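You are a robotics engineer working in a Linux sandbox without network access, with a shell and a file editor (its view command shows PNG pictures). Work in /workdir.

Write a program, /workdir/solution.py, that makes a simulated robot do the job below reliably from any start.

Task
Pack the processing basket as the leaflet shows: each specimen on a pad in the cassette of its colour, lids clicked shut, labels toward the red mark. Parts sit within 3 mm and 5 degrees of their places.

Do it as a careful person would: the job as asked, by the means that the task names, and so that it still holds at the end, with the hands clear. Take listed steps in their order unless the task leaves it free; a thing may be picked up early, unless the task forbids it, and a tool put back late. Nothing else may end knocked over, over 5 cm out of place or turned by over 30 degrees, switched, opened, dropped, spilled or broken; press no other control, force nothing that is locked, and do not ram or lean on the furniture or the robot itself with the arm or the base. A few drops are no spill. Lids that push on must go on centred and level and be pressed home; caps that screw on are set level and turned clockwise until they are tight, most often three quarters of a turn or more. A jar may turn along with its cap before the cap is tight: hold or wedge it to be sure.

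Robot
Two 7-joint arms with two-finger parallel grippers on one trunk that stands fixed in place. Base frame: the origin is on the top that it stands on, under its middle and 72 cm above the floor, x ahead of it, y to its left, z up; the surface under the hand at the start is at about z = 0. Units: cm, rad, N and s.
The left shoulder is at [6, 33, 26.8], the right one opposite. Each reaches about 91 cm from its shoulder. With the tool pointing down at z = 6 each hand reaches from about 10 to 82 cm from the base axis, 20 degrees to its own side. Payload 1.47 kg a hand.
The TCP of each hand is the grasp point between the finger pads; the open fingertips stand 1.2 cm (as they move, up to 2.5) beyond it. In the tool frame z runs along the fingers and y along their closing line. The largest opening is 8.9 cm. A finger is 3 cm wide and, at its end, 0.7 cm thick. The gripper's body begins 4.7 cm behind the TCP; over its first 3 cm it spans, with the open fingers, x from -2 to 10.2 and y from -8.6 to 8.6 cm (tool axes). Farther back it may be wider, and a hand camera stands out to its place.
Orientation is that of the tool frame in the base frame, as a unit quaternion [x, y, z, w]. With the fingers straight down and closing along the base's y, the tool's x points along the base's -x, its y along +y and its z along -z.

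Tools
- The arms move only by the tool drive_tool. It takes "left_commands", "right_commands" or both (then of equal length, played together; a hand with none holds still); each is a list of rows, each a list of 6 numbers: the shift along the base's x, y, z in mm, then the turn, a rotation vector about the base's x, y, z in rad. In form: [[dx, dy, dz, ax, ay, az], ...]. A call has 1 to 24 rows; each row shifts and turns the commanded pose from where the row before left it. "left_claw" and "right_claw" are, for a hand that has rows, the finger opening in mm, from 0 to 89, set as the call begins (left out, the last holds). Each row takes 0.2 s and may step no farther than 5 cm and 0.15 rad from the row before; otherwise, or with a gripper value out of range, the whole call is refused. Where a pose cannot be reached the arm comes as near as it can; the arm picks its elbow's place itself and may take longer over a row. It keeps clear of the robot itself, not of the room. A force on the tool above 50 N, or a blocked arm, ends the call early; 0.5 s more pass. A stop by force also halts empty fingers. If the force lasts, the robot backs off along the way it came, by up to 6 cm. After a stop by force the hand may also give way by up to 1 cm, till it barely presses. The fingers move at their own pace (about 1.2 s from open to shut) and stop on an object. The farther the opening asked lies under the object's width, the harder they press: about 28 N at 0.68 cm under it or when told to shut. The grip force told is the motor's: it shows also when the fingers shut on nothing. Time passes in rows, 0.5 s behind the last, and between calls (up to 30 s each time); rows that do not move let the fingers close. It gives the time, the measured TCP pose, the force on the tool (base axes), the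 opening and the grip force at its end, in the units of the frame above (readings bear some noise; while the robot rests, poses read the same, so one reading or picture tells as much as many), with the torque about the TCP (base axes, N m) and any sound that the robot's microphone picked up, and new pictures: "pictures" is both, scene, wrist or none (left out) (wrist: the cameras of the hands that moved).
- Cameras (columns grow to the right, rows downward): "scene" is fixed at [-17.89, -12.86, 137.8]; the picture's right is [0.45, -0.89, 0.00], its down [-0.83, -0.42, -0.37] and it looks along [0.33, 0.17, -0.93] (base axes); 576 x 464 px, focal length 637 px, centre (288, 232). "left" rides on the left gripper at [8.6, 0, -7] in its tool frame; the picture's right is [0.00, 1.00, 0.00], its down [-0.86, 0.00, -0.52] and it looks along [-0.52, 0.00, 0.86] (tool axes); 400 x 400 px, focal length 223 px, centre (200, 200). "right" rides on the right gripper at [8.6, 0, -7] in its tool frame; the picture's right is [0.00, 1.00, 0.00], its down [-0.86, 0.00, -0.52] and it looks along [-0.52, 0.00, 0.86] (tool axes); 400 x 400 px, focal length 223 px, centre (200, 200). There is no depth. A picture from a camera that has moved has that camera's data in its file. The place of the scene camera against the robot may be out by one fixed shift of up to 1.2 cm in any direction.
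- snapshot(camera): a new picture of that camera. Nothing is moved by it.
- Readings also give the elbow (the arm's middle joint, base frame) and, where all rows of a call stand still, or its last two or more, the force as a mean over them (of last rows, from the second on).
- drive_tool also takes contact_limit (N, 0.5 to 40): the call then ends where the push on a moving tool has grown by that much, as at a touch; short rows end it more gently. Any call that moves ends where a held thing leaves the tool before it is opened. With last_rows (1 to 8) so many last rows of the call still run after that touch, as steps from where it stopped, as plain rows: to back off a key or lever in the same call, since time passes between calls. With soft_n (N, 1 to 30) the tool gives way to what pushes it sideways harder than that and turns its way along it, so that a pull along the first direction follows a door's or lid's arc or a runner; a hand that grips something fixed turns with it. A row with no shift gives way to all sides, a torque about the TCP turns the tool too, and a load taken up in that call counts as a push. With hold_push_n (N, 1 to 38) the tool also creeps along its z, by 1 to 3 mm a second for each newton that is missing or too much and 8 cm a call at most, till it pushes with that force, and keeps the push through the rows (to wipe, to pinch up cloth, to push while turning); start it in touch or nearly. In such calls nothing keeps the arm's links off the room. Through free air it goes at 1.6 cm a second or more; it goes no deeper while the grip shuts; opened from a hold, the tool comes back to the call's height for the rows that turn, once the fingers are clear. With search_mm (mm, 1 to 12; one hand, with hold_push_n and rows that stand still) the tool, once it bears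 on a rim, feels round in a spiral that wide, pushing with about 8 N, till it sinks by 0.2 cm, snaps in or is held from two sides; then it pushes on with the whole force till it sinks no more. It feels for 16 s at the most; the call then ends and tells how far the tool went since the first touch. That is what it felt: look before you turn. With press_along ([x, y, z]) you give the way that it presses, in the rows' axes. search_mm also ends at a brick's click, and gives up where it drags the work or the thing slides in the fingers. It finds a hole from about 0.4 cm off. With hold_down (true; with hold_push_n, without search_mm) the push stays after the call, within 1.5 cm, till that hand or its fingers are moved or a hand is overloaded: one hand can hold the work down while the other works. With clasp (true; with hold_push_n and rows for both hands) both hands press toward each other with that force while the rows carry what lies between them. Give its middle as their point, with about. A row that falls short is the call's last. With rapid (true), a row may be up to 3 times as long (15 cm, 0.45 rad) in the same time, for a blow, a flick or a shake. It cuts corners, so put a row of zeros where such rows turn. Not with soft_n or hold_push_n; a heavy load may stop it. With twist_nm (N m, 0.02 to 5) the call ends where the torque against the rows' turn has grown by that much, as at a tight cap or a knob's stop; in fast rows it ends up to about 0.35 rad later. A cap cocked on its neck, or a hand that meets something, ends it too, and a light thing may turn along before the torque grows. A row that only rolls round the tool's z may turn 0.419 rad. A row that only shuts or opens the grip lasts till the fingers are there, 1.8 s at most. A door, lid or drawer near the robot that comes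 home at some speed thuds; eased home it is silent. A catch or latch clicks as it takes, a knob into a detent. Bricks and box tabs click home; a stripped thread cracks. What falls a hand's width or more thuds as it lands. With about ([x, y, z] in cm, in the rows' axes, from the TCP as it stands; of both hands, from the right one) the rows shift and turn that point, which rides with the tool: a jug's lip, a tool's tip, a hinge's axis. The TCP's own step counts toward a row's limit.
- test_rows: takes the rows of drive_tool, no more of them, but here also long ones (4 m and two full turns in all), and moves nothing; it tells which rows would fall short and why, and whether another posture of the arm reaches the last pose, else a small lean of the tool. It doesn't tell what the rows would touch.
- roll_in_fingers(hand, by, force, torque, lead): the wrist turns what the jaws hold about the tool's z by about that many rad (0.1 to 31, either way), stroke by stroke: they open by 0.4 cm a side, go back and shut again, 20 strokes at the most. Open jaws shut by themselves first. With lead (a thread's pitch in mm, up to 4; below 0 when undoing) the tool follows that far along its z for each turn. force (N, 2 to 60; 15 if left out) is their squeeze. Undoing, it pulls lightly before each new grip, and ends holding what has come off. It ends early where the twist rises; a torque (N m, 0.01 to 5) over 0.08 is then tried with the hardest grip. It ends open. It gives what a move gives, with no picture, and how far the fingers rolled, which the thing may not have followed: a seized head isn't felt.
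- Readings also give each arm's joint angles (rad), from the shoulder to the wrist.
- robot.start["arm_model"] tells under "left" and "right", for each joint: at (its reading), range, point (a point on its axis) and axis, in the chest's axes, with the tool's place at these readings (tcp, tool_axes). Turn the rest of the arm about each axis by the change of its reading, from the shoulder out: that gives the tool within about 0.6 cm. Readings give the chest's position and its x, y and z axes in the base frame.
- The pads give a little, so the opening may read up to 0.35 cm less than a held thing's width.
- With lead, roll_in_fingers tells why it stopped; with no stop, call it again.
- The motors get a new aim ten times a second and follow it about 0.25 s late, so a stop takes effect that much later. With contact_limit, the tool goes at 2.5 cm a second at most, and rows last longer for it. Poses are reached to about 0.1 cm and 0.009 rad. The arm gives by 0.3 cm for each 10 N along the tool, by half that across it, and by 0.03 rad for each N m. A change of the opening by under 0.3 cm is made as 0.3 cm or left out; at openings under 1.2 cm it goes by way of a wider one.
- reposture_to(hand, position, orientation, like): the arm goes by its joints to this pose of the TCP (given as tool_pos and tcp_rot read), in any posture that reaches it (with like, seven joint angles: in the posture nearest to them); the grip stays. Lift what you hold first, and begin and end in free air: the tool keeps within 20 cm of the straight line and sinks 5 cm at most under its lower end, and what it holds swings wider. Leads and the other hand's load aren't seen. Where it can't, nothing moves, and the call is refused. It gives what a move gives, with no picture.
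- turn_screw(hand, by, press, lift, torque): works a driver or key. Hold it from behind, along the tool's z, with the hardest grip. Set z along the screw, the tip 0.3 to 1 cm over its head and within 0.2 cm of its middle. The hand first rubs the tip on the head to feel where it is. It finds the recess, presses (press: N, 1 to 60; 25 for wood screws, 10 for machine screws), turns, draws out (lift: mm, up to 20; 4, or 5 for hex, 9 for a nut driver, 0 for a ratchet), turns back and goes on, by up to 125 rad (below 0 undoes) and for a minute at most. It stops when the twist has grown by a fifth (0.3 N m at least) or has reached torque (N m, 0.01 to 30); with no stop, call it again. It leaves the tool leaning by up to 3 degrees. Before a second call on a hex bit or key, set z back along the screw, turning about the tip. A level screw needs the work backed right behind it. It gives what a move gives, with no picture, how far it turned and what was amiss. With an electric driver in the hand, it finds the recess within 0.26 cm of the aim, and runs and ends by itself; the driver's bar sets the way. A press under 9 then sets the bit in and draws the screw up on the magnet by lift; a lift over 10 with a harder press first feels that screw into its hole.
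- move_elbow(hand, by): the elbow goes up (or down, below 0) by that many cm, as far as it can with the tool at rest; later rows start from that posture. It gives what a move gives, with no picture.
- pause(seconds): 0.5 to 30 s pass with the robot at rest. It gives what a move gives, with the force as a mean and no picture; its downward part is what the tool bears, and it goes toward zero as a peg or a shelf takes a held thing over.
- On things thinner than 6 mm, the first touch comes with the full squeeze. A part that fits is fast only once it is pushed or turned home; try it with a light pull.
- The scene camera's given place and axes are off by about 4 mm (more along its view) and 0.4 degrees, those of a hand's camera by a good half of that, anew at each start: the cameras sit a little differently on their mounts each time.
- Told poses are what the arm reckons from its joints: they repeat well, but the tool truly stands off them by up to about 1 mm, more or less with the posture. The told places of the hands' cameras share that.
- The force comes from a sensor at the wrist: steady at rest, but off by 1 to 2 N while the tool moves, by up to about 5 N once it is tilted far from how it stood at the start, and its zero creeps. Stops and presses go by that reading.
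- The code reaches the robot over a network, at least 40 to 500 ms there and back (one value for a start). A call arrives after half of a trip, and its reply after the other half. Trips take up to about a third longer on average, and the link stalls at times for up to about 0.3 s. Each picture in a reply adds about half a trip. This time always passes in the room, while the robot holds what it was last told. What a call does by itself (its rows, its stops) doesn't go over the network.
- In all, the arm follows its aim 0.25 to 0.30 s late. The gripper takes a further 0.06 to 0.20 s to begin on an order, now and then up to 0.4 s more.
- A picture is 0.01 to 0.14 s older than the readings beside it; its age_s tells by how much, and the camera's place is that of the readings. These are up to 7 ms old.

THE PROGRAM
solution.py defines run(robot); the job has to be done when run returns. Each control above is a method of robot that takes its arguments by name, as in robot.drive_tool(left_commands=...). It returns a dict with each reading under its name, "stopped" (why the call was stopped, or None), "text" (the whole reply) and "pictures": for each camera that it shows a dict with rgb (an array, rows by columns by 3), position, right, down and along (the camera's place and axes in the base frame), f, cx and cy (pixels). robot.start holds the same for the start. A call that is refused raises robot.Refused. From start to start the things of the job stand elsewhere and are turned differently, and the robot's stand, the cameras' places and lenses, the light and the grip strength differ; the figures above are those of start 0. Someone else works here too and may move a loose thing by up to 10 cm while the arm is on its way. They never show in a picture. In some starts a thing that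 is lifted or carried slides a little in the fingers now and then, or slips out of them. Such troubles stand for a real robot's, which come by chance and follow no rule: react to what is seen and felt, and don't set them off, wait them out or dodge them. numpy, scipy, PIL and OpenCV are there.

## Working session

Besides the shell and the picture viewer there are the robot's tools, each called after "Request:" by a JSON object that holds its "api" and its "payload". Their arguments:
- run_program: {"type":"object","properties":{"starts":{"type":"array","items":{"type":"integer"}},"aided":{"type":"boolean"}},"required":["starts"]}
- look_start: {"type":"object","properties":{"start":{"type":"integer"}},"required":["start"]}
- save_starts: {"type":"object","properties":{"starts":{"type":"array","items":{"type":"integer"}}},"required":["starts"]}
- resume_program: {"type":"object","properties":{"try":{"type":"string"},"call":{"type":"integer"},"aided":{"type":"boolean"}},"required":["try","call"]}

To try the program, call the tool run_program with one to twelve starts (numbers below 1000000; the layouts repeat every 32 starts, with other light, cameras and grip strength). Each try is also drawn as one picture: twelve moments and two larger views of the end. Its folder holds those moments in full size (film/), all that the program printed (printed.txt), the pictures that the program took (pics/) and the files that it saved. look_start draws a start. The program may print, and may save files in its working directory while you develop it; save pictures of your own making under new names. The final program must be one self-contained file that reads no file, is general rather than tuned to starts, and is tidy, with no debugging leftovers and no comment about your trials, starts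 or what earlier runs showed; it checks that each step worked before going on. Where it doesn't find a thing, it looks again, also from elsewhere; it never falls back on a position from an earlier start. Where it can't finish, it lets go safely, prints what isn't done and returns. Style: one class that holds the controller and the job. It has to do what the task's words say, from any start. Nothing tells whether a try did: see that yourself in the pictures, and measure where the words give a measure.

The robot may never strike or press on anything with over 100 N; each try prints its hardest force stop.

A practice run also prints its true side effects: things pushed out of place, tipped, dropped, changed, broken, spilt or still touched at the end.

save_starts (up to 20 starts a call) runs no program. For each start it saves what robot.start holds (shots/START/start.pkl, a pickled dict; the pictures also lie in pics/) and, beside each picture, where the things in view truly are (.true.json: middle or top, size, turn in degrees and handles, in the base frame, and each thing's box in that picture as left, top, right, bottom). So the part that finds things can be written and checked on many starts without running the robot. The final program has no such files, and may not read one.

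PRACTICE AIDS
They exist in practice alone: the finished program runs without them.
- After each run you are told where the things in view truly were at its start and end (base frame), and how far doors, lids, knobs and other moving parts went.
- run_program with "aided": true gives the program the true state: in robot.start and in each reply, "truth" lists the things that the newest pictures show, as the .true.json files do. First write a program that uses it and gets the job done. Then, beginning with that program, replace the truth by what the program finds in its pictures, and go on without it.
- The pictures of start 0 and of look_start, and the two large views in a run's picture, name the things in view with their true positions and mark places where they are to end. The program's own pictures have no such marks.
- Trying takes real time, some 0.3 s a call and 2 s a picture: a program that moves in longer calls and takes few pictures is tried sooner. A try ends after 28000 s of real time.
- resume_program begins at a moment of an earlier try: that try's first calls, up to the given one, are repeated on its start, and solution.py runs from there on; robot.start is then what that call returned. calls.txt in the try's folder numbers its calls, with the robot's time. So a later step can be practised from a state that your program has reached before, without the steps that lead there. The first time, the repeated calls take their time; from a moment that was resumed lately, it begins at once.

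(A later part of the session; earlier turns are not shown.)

View /tmp/a.png

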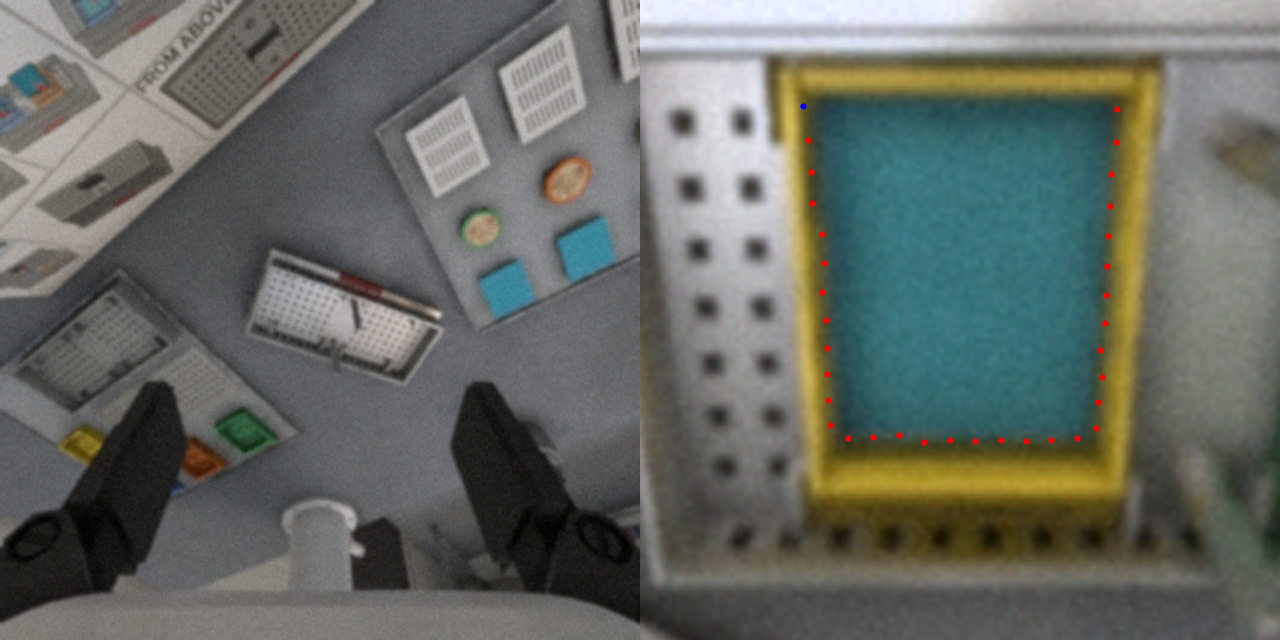

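```bash
cd /workdir && wc -l dev/main.py && sed -n 1,520p dev/main.py
```

```text
1426 dev/main.py
"""Packs the processing basket: two tiers of cassettes, each with pad, specimen and lid, then the cover.

Lengths are in cm, angles in rad. A pose is a 4x4 matrix; a part's frame lies in the middle of its underside.
"""
from contextlib import ExitStack, contextmanager, suppress
from itertools import islice, product, tee
from types import SimpleNamespace as Record

import cv2
import numpy as np
from numpy.linalg import inv, norm
from scipy.optimize import least_squares
from scipy.spatial.transform import Rotation


def frame(shift=(0, 0, 0), turn=(0, 0, 0)):
    pose = np.eye(4)
    pose[:3, :3] = cv2.Rodrigues(np.array(turn, float))[0]
    pose[:3, 3] = shift
    return pose


def upright(x, y, z, yaw=0.0):
    return frame((x, y, z), (0, 0, yaw))


def raised(pose, dz):
    return upright(0, 0, dz) @ pose


def at_height(pose, z):
    return raised(pose, z - pose[2, 3])


def levelled(pose):
    return upright(*pose[:3, 3], yaw_of(pose))


def carry(pose, points):
    return np.asarray(points) @ pose[:3, :3].T + pose[:3, 3]


def turn_of(pose):
    return Rotation.from_matrix(pose[:3, :3]).as_rotvec()


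def yaw_of(pose):
    return np.arctan2(-pose[0, 1], pose[1, 1])


def lean_of(tool):
    return turn_of(inv(levelled(tool) @ DOWN) @ tool)


def tilt_of(pose):
    return np.arccos(min(1.0, abs(pose[2, 2])))


def apart(a, b):
    return norm(a[:2, 3] - b[:2, 3])


def distinct(matches, gap):
    """The (score, pose) matches that have no better one within the gap, the best first."""
    best = []
    for score, pose in sorted(matches, key=lambda match: -match[0]):
        if all(apart(pose, other) > gap for _, other in best):
            best.append((score, pose))
    return best


def wrap(angle, period=2 * np.pi):
    return (angle + period / 2) % period - period / 2


def finger_tip(opening):
    """How far the fingertips stand beyond the TCP: the fingers swing on 5.5 cm links."""
    return np.sqrt(5.5 ** 2 - (opening / 2 - 0.89) ** 2) - 3.0


def pierce(pose, boxes, points, rays):
    """For each box and each ray from a point: at which multiples of the ray it enters and leaves the box."""
    crossings = (boxes.reshape(-1, 1, 3, 2) - carry(inv(pose), points)[..., None]) / (rays @ pose[:3, :3] + 1e-9)[..., None]
    return crossings.min(3).max(2), crossings.max(3).min(2)


def mirrored(*boxes):
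    """Boxes (x0, x1, y0, y1, z0, z1) with their mirror images in x and y."""
    return sorted({(*sorted((a * x0, a * x1)), *sorted((b * y0, b * y1)), z0, z1)
                   for x0, x1, y0, y1, z0, z1 in boxes for a in (1, -1) for b in (1, -1)})


def holes(z):
    return [(side * (1.8 + 0.95 * i), 0.95 * j, z, 0.185, 0.185)
            for side in (-1, 1) for i in range(8) for j in range(-3, 4)]


def slots(y, z):
    return [(0.4 * i - 1.8, y + 1.8 * j, z, 0.075, 0.65) for i in range(10) for j in (-1, 0, 1)]


def rack(z):
    """Floor, walls and ribs of a tier whose floor lies at z."""
    return mirrored((-9.4, 9.4, -4.15, 4.15, z - 0.3, z - 0.02), (-9.4, 9.4, 3.85, 4.15, z, z + 2.25),
                    (9.1, 9.4, -4.15, 4.15, z, z + 2.25), (1.1, 1.4, 2.65, 3.85, z, z + 1.3),
                    (6.8, 7.1, 2.65, 3.85, z, z + 1.3))


def shape(size, solids, marks=(), hull=(), cell=0.2, step=6, period=np.pi):
    """solids hide what lies behind them, marks are dark (x, y, z, half x, half y), hull gives the coloured outline;
    cell and step (degrees) set the grain of the coarse search, period is the turn after which it fits again."""
    return Record(size=np.array(size), solids=np.array(solids), marks=np.reshape(marks, (-1, 5)),
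                  hull=np.reshape(hull, (-1, 3)), cell=cell, step=np.radians(step), period=period)


CASSETTE_SIDE = ((3.75, 0), (3.75, 1.7), (-2.45, 1.7), (-3.75, 0.35), (-3.75, 0))
SHAPES = {
    'basket': shape((18.8, 8.3, 4.0), rack(1.8) + mirrored((-0.35, 0.35, 2.35, 3.05, 1.8, 7.7)), holes(1.8),
                    cell=0.95 / 8, step=2),
    'tier': shape((18.8, 8.3, 2.6), rack(0.3), holes(0.3), cell=0.95 / 8, step=2),
    'cover': shape((18.8, 8.3, 2.8), [(-9.4, 9.4, -4.15, 4.15, 0, 0.28), (-2, 2, -0.65, 0.65, 0.3, 2.8)], holes(0.3),
                   cell=0.95 / 8, step=2),
    'cassette': shape((5.2, 7.5, 1.7),
                      [(2.3, 2.6, -2.45, 3.75, 0, 1.7), (-2.6, -2.3, -2.45, 3.75, 0, 1.7),
                       (-2.6, 2.6, 3.45, 3.75, 0, 1.7), (-2.6, 2.6, -2.45, -2.15, 0, 1.7),
                       (-2.6, 2.6, -3.1, -2.45, 0, 1.0), (-2.6, 2.6, -3.75, 3.75, 0, 0.18)], slots(0.65, 0.2),
                      [(x, y, z) for x in (-2.6, 2.6) for y, z in CASSETTE_SIDE], period=2 * np.pi),
    'lid': shape((5.2, 6.2, 0.6), [(-2.6, 2.6, -3.1, 3.1, 0.2, 0.58)], slots(0, 0.63), cell=0.1, step=3),
    'pad': shape((4.4, 5.4, 0.4), [(-2.2, 2.2, -2.7, 2.7, 0, 0.4)],
                 hull=[(x, y, z) for x in (-2.2, 2.2) for y in (-2.7, 2.7) for z in (0.12, 0.4)]),
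    'specimen': shape((3.8, 3.8, 0.7), [(-1.7, 1.7, -1.7, 1.7, 0, 0.7)],
                      hull=[(1.87 * np.cos(a), 1.87 * np.sin(a), z) for a in np.arange(24) * np.pi / 12
                            for z in (0, 0.7)], step=360, period=2 * np.pi),
    'upturned cassette': shape((5.2, 7.5, 1.7), [(-2.6, 2.6, -3.75, 3.75, 0, 1.7)],
                               hull=[(x, y, 1.7 - z) for x in (-2.6, 2.6) for y, z in CASSETTE_SIDE]),
    'upturned lid': shape((5.2, 6.2, 0.3), [(-2.6, 2.6, -3.1, 3.1, 0, 0.3)],
                          hull=[(x, y, 0.3) for x in (-2.6, 2.6) for y in (-3.1, 3.1)]),
}
UPTURNED = {'cassette': 'upturned cassette', 'lid': 'upturned lid'}

# Hue (typical, from, to) and saturation (from, to).
COLOURS = {'orange': (24, 8, 36, 0.5, 2), 'yellow': (48, 36, 72, 0.45, 2), 'green': (135, 75, 168, 0.22, 2),
           'teal': (191, 170, 203, 0.3, 2), 'blue': (214, 203, 240, 0.28, 2), 'red': (358, 335, 372, 0.4, 2),
           'tan': (28, 8, 50, 0.17, 0.56)}

# across: the tool's yaw on the part; width and length of what the fingers hold; tips: fingertip height over the
# underside; room: extra opening to come down with; squeeze: opening asked under the width; rests: heights of the
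# table, a tray and the part's own stand; entry: height over its place where it is still clear of the basket;
# play: height under which it has gone in; press: height of the face to press or slide it home by.
GRIPS = {
    'cassette': Record(across=np.pi / 2, width=5.2, length=7.5, tips=0.7, room=0.7, squeeze=0.7, rests=(0, 0.4),
                       entry=2.9, play=1.1, press=0.2),
    'pad': Record(across=np.pi / 2, width=4.4, length=5.4, tips=0.15, room=1.0, squeeze=0.5, rests=(0, 0.4, 1.1),
                  entry=1.3, play=0.3, press=0.4),
    'specimen': Record(across=np.pi / 2, width=3.8, length=3.8, tips=0.25, room=1.2, squeeze=0.35,
                       rests=(0, 0.4, 0.9), entry=1.3, play=0.3, press=0.7),
    'lid': Record(across=np.pi / 2, width=5.2, length=6.2, tips=0.22, room=1.0, squeeze=0.7, rests=(0, 0.4, 1.1),
                  entry=1.3, play=0.3, press=0.7),
    'tier': Record(across=0, width=8.3, length=18.8, tips=1.1, room=0.6, squeeze=0.7, rests=(0, 0.4),
                   entry=4.6, play=3.0, press=0.3),
    'cover': Record(across=0, width=1.3, length=4.0, tips=1.1, room=1.4, squeeze=0.7, rests=(0, 0.4),
                    entry=2.0, play=0.7, press=2.8),
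    'upturned cassette': Record(across=np.pi / 2, width=5.2, length=7.5, tips=0.7, room=1.0, squeeze=0.7, rests=(0, 0.4)),
    'upturned lid': Record(across=np.pi / 2, width=5.2, length=6.2, tips=0.05, room=1.0, squeeze=0.7, rests=(0, 0.4, 1.1)),
}
INLAYS = ('pad', 'specimen')
PLATES = ('tier', 'cover')

# The leaflet's steps: kind, colour, and x and z of the place in the basket, whose red mark lies at -y.
# For what goes into or onto a cassette, z counts from that cassette's underside.
LEAFLET = [step
           for floor, colours, plate in ((1.8, ('yellow', 'green'), ('tier', None, 0, 4.0)),
                                         (4.3, ('blue', 'orange'), ('cover', None, 0, 6.6)))
           for step in [(kind, {'pad': 'teal', 'lid': None}.get(kind, colour), x, z)
                        for kind, z in (('cassette', floor), ('pad', 0.27), ('specimen', 0.67), ('lid', 1.4))
                        for colour, x in zip(colours, (-4.1, 4.1))] + [plate]]
CAVITY_Y = 0.65

HANDS = ('left', 'right')
DOWN = frame(turn=(0, np.pi, 0))
FLANK = ((0.7, 0), (1.1, 2.5), (1.5, 3.6), (2, 4.3), (2.6, 4.9), (3.2, 5.5), (3.8, 5.8))  # finger's back: out, up
NUDGES = [(0, 0)] + [(0.085 * ring * np.sin(a), 0.085 * ring * np.cos(a))
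                     for ring in (1, 2) for half in np.arange(3 * ring) * np.pi / 3 / ring for a in (half, half + np.pi)]
TRAVEL_Z = 13.0
LEVEL = (1.0, 1.0, 0.06, 0.004, 0.004, 0.1)  # slack of a fit for what stands level at a known height
LOOSE = (1.0, 1.0, 0.6, 0.1, 0.1, 0.1)
ASKEW = (1.0, 1.0, 1.0, 0.3, 0.3, 0.3)


def part(kind, colour=None, pose=np.eye(4), astray=False, stuck=False):
    """astray: it may lie at any height and slant near the pose; stuck: it has to be taken away from there;
    spots: where each hand could put it down; around: the loose parts next to it."""
    return Record(kind=kind, colour=colour, shape=SHAPES[kind], pose=pose, astray=astray, stuck=stuck, spots={}, around=[])


def guises(kind, colour, pose=np.eye(4)):
    """The part right way up and, if it then looks different, upside down."""
    return [part(kind, colour, pose)] + ([part(UPTURNED[kind], colour or 'white', pose)] if kind in UPTURNED else [])


class Setback(Exception):
    """A step did not work."""


class BasketPacker:
    def __init__(self, robot):
        self.robot = robot
        self.state = dict(robot.start)
        self.arms = robot.start['arm_model']
        self.aim = {hand: self.tool(hand) for hand in HANDS}
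        self.mount = {hand: np.eye(4) for hand in HANDS}
        self.parked = set()
        self.barred = {hand: [] for hand in HANDS}
        self.held = None                # the part in the fingers; its pose is in the tool frame
        self.clicked = False            # whether the part last taken has snapped home
        self.bench = None
        self.basket = None
        self.packed = [part('basket')]  # poses in the basket's frame, from the bottom up
        self.sightings = []             # loose parts as last seen
        self.tray_yaw = 0.0

    # ------------------------------------------------------------------ kinematics

    @staticmethod
    def other(hand):
        return HANDS[hand == 'left']

    def tool(self, hand):
        return frame(self.state[hand + '_tool_pos'], Rotation.from_quat(self.state[hand + '_tcp_rot']).as_rotvec())

    def width(self, hand):
        return self.state[hand + '_width']

    def joints(self, hand):
        return np.array(self.state[hand + '_joint angles'])

    def polar(self, hand, pose):
        """Distance and bearing of a pose from the hand's shoulder."""
        x, y = pose[:2, 3] - self.arms[hand]['point'][0][:2]
        return np.hypot(x, y), np.arctan2(y, x)

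    def outward(self, hand, distance, bearing, z):
        """The tool pointing down at a place about the shoulder, its camera away from it."""
        x, y, _ = self.arms[hand]['point'][0]
        return upright(x, y, z, bearing) @ upright(distance, 0, 0, np.pi) @ DOWN

    def twist(self, hand, pose):
        return wrap(yaw_of(pose) - self.polar(hand, pose)[1] - np.pi)

    def roll_sense(self, hand):
        arm = self.arms[hand]
        return -np.sign(np.dot(arm['axis'][6], arm['tool_axes'][2]))

    def forward(self, hand, joints):
        arm = self.arms[hand]
        link, points, axes = frame(self.state['chest position']), [], []
        for point, axis, angle in zip(arm['point'], arm['axis'], joints - arm['at']):
            points.append(carry(link, point))
            axes.append(link[:3, :3] @ axis)
            link = link @ frame(point, np.multiply(axis, angle)) @ frame(np.negative(point))
        tool = frame(arm['tcp'])
        tool[:3, :3] = np.transpose(arm['tool_axes'])
        return link @ tool, np.array(points), np.array(axes)

    def inverse(self, hand, pose, joints):
        """Joint angles for the pose near the given ones, or None. The elbow is drawn inward near the walls and
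        where the arm is folded tight; with the wrist turned over it goes to the side that spares the forearm's roll."""
        low, high = np.transpose(self.arms[hand]['range']) + [[0.02], [-0.02]]
        joints, wrist = np.clip(joints, low, high), self.wrist(joints)
        distance, bearing = self.polar(hand, pose)
        aside = upright(0, 0, 0, bearing)[:3, 1] * (wrist or -1) * self.roll_sense(hand)
        for count in range(40):
            tool, points, axes = self.forward(hand, joints)
            offset = (points[3] - points[0]) @ aside
            lack = 10 - distance / 9 - offset if wrist else max(self.bulge(hand, points, axes), 22 - distance - offset)
            error = np.r_[(pose - tool)[:3, 3] / 30, turn_of(pose @ inv(tool)), lack / 30]
            if abs(error[:6]).max() < 2e-3:
                return joints
            elbow = np.cross(axes, points[3] - points) @ aside * (np.arange(7) < 3) * (count < 7 and lack != 0)
            jacobian = np.c_[np.cross(axes, tool[:3, 3] - points) / 30, axes, elbow / 30].T
            for _ in range(2):
                step = jacobian.T @ np.linalg.solve(jacobian @ jacobian.T + 1e-4 * np.eye(7), error)
                jacobian = jacobian * ~((joints <= low) & (step < 0) | (joints >= high) & (step > 0))
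            joints = np.clip(joints + step / max(1, 2 * abs(step).max()), low, high)
        return None

    def posture(self, hand, pose, wrist):
        """Joint angles with the elbow up, or None. wrist is 0 for the usual posture and 1 or -1 for those
        with the wrist turned over, which reach closer to the shoulder."""
        sense, (distance, bearing) = self.roll_sense(hand), self.polar(hand, pose)
        aside = wrist * min(distance / 13, 2.6)
        seed = (aside - sense * bearing, -0.5 * abs(wrist), -aside, 2.3, 2.6 * wrist, -0.8 if wrist else 0.8)
        roll = wrap(sense * (yaw_of(pose) - yaw_of(self.forward(hand, np.r_[seed, 0])[0])))
        for last in (roll, -roll)[:1 + (abs(roll) > 2.7)]:
            joints = self.inverse(hand, pose, seed + (last,))
            if joints is not None and self.wrist(joints) == wrist:
                return joints
        return None

    @staticmethod
    def wrist(joints):
        return int(np.sign(joints[4])) if joints[5] < 0 else 0

    def plans(self, hand, poses):
        """(strain, joint angles at the first pose) for each posture that serves all the poses, the easiest first.
        The wrist never turns over with a part in the fingers."""
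        plans, now = [], self.wrist(self.joints(hand))
        for wrist in (now,) if self.held else (0, 1, -1):
            postures = [self.posture(hand, pose, wrist) for pose in poses]
            if all(joints is not None for joints in postures):
                strain = max(3 * abs(np.sin(joints[4] - 2.6 * wrist)) + 3 * max(0, 1.2 - joints[3])
                             + (abs(joints[6]) > 2.9) + self.bulge(hand, *self.forward(hand, joints)[1:]) / 3
                             for joints in postures)
                plans.append((strain + 0.8 * abs(wrist) + 0.2 * (wrist != now), postures[0]))
        return sorted(plans, key=lambda plan: plan[0])

    def overhang(self, pose, points=((0, 0, 0), (10, 0, -6))):
        """How far points in a frame, or else the tool and its camera, stand out beyond the trays toward the walls."""
        return max(0, (carry(inv(self.bench) @ pose, points)[:, :2] - (40, 43)).max())

    def bulge(self, hand, points, axes):
        """The overhang of the elbow's housing, which sits on the arm's outer side."""
        return self.overhang(np.eye(4), [points[3] + 6.5 * self.roll_sense(hand) * axes[3]])

    def crowding(self, hand, pose):
        """How near the tool comes to the robot's body, the table and the walls; its camera is best on the robot's side."""
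        own, other = (self.arms[side]['point'][0][:2] for side in (hand, self.other(hand)))
        back, camera = carry(pose, [(0, y, -8.5) for y in (0, -3, 3)])[:, :2], carry(pose, (10, 0, -6))[:2]
        lowest = carry(pose, [(x, y, -4.7) for x, y in ((10, -3), (10, 3), (-3, -7), (-3, 7))])[:, 2].min()
        room = min(norm(camera - post) for post in ((0, 0), own))
        if min(norm(back - own, axis=1).min() - 12.9, norm(back[0] - other) - 18, room - 9, lowest - 2.5) < 0 \
                or pose[2, 2] > -0.6:
            return np.inf
        return ((max(0, 17 - room) + max(0, 28 - norm(back[0] - other))) / 2 + max(0, norm(back[0] - own) - 45) / 6
                + self.overhang(pose) / 2 + norm(camera) / 50 + 6 * tilt_of(pose) ** 2)

    def strain(self, hand, *poses):
        """How awkward it is for the hand to serve the poses with one posture."""
        crowding = sum(self.crowding(hand, pose) for pose in poses)
        plans = crowding < np.inf and self.plans(hand, poses)
        return crowding + plans[0][0] if plans else np.inf

    # ------------------------------------------------------------------ motion

    @staticmethod
    def between(start, goal, step=3.5):
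        """Poses along a straight line."""
        shift, turn = (goal - start)[:3, 3], turn_of(goal @ inv(start))
        count = max(1, int(np.ceil(max(norm(shift) / step, norm(turn) / 0.14))))
        return [frame(start[:3, 3] + shift * k, turn * k) @ frame(turn=turn_of(start))
                for k in np.arange(1, count + 1) / count]

    def rows(self, hand, path):
        return [np.r_[(b - a)[:3, 3] * 10, turn_of(b @ inv(a))].tolist() for a, b in zip([self.aim[hand]] + path, path)]

    def arrive(self, hand, reply, goal):
        """Takes in the reply to a move; False if it ended early."""
        self.state.update(reply)
        self.clicked |= 'snap' in (reply.get('heard') or '')
        self.parked.discard(hand)
        whole = not reply['stopped'] and 'short' not in reply['text']
        self.aim[hand] = goal if whole and goal is not None else self.tool(hand)
        self.check_hold(hand)
        return whole

    def drive(self, hand, path, **options):
        for first in range(0, len(path), 24):
            piece = path[first:first + 24]
            reply = self.robot.drive_tool(**{hand + '_commands': self.rows(hand, piece)}, **options)
            if not self.arrive(hand, reply, None if 'hold_push_n' in options else piece[-1]):
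                return False
        return True

    def move(self, hand, *goals, step=3.5):
        path = [pose for a, b in zip((self.aim[hand], *goals), goals) for pose in self.between(a, b, step)]
        if not self.drive(hand, path + path[-1:]) and self.state['stopped']:
            raise Setback(f'the {hand} hand was stopped on its way')

    def feel(self, hand, goal, step=0.15, force=3):
        """Moves slowly to the goal; True if something is touched before, twice at the same place."""
        touched = None
        while not self.drive(hand, self.between(self.aim[hand], goal, step), contact_limit=force):
            left = norm((goal - self.tool(hand))[:3, 3])
            if touched is not None and left > touched - 0.15:
                return True
            touched = left
        return False

    def set_opening(self, hand, opening):
        if abs(self.width(hand) - min(8.9, opening)) > 0.15:
            self.drive(hand, [self.aim[hand]], **{hand + '_claw': min(89.0, opening * 10)})

    def reachable(self, hand, path):
        return not path or 'fall short' not in self.robot.test_rows(**{hand + '_commands': self.rows(hand, path)})['text']

    def swing(self, hand, joints, goal=None):
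        """Goes straight by the joints; False if that is refused or was blocked before."""
        if any(norm((joints - barred)[:6]) < 0.2 for barred in self.barred[hand]):
            return False
        goal = self.forward(hand, joints)[0] if goal is None else goal
        try:
            reply = self.robot.reposture_to(hand=hand, position=goal[:3, 3].tolist(), like=joints.tolist(),
                                            orientation=Rotation.from_matrix(goal[:3, :3]).as_quat().tolist())
        except self.robot.Refused:
            return False
        before = self.joints(hand)
        if not self.arrive(hand, reply, goal):
            if 'blocked' in reply['text']:
                self.barred[hand].append(joints)
                self.swing(hand, before)
            raise Setback(f'the {hand} hand was stopped on its way')
        return True

    def route(self, hand, start, end, depth=4):
        """Joint angles to pass between two postures, so that the tool neither tips nor sinks on its way."""
        poses = [self.forward(hand, joints)[0] for joints in np.linspace(start, end, 5)]
        course = np.array([(*lean_of(pose), pose[2, 3]) for pose in poses])
        even = np.linspace(course[0], course[-1], 5)
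        if depth and (norm((course - even)[:, :3], axis=1).max() > (0.025 if self.held else 0.1)
                      or course[:, 3].min() < even[:, 3].min() - 0.5):
            level = at_height(levelled(poses[2]), max(course[2, 3], even[2, 3])) @ DOWN @ frame(turn=even[2, :3])
            if (middle := self.inverse(hand, level, (start + end) / 2)) is not None:
                return self.route(hand, start, middle, depth - 1) + [middle] + self.route(hand, middle, end, depth - 1)
        return []

    def glide(self, hand, joints, goal=None):
        return all(self.swing(hand, way) for way in self.route(hand, self.joints(hand), joints)) \
            and self.swing(hand, joints, goal)

    def turn_wrist(self, hand, wrist):
        """Changes the wrist's posture in small steps near the shoulder, where the tool has room to swing."""
        while (now := self.wrist(self.joints(hand))) != wrist:
            gate = self.outward(hand, 22, np.clip(self.polar(hand, self.aim[hand])[1], -0.4, 0.4), TRAVEL_Z + 3)
            ends = [self.posture(hand, gate, side) for side in (now, 0 if now else wrist)]
            if not (self.glide(hand, ends[0]) and all(self.swing(hand, joints) for joints in np.linspace(*ends, 4)[1:])):
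                return False
        return True

    def stand_off(self, hand, joints):
        """For a posture that leans or is close to the shoulder, goes to an upright one in which the hand can turn."""
        pose = self.forward(hand, joints)[0]
        distance, bearing = self.polar(hand, pose)
        if distance < 20 or tilt_of(pose) > 0.3:
            clear = self.outward(hand, np.clip(distance, 23, 52), bearing, pose[2, 3])
            if (joints := self.inverse(hand, clear @ upright(0, 0, 0, -self.twist(hand, pose)), joints)) is not None:
                self.glide(hand, joints)

    def above(self, pose, least=0):
        """The tool drawn back along its axis until it is clear of everything."""
        height = TRAVEL_Z + 5 * tilt_of(pose) + 2 * bool(self.held and self.held.kind in PLATES)
        return pose @ upright(0, 0, -max(least, (height - pose[2, 3]) / np.cos(tilt_of(pose))))

    def rise(self, hand, least=0):
        goal = self.above(self.aim[hand], least)
        if goal[2, 3] > self.aim[hand][2, 3] + 0.2:
            self.move(hand, goal)

    def travel(self, hand, goal, then=(), later=()):
        """Goes to a pose above everything, in a posture that also serves for the poses that follow then and later."""
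        for _, joints in self.plans(hand, [goal, *then, *later]):
            self.rise(hand)
            if abs(joints - self.joints(hand))[4:].max() > 0.8:
                self.stand_off(hand, self.joints(hand))
                if not self.turn_wrist(hand, self.wrist(joints)):
                    continue
                self.stand_off(hand, joints)
            if self.glide(hand, joints, goal) and self.reachable(hand, list(then)):
                return True
        return False

    def park(self, hand):
        """Takes the hand as far to its own side as the walls allow."""
        if hand not in self.parked:
            side = 1 if hand == 'left' else -1
            self.travel(hand, min((self.outward(hand, 26, side * bearing, 30) for bearing in np.arange(0.5, -0.6, -0.1)),
                                  key=self.overhang))
            self.parked.add(hand)

    def make_way(self, hand):
        self.park(self.other(hand))

    # ------------------------------------------------------------------ pictures

    def look(self, camera):
        """A white-balanced picture with maps of its dark marks and its colours."""
        picture = self.robot.snapshot(camera=camera)['pictures'][camera]
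        rgb = picture['rgb'].astype('f4') + 1
        level = rgb.mean(2)
        rgb /= np.median((rgb / level[..., None])[(level > 45) & (level < 235)], 0)
        rgb = cv2.GaussianBlur(rgb, (0, 0), 0.5)
        grey = rgb.mean(2)
        band = cv2.GaussianBlur(grey, (0, 0), 3) - grey
        dark = band / np.sqrt(cv2.GaussianBlur(band ** 2, (0, 0), 5) + (2 + 0.03 * grey) ** 2)
        pale = cv2.morphologyEx(np.log(rgb.min(2) + 10), cv2.MORPH_OPEN, np.ones((13, 13)))
        maps = {'grey': grey, 'dark': np.clip(dark, -1.5, 1.5), 'white': np.maximum(2.5 * (pale - np.median(pale)), 0)}
        hue, saturation, value = cv2.split(cv2.cvtColor(cv2.GaussianBlur(rgb, (0, 0), 0.6), cv2.COLOR_RGB2HSV))
        for name, (_, low, high, least, most) in COLOURS.items():
            vivid = np.clip(np.minimum(saturation - least, most - saturation) * 10 + 0.5, 0, 1)
            maps[name] = ((hue - low) % 360 < high - low) * (value > 22) * vivid
        axes = np.transpose([picture['right'], picture['down'], picture['along']])
        told = frame(picture['position'], Rotation.from_matrix(axes).as_rotvec())
        lens = np.array([[picture['f'], 0, picture['cx'] - 0.5], [0, picture['f'], picture['cy'] - 0.5], [0, 0, 1]])
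        view = Record(rgb=rgb, maps=maps, told=told, eye=told, lens=lens)
        if camera in HANDS:
            half, tip = self.width(camera) / 2, finger_tip(self.width(camera))
            fingers = mirrored((-1.5, 1.5, half - 0.1, half + 1.1, tip - 5, tip), (-2, 2, half + 0.4, 8, -6, tip - 3.2))
            view.eye, view.tool = told @ self.mount[camera], self.tool(camera)
            view.gripper = np.array(fingers + [(-2, 6.8, -9, 9, -9, -6.6)])
        return view

    @staticmethod
    def project(view, points):
        seen = carry(inv(view.eye), points) @ view.lens.T
        return seen[..., :2] / np.maximum(seen[..., 2:], 1e-3)

    def sample(self, view, image, points):
        pixels = self.project(view, points).astype('f4').reshape(len(points), -1, 2)
        return cv2.remap(image, pixels, None, cv2.INTER_LINEAR).reshape(points.shape[:-1])

    def visible(self, view, points, parts):
```

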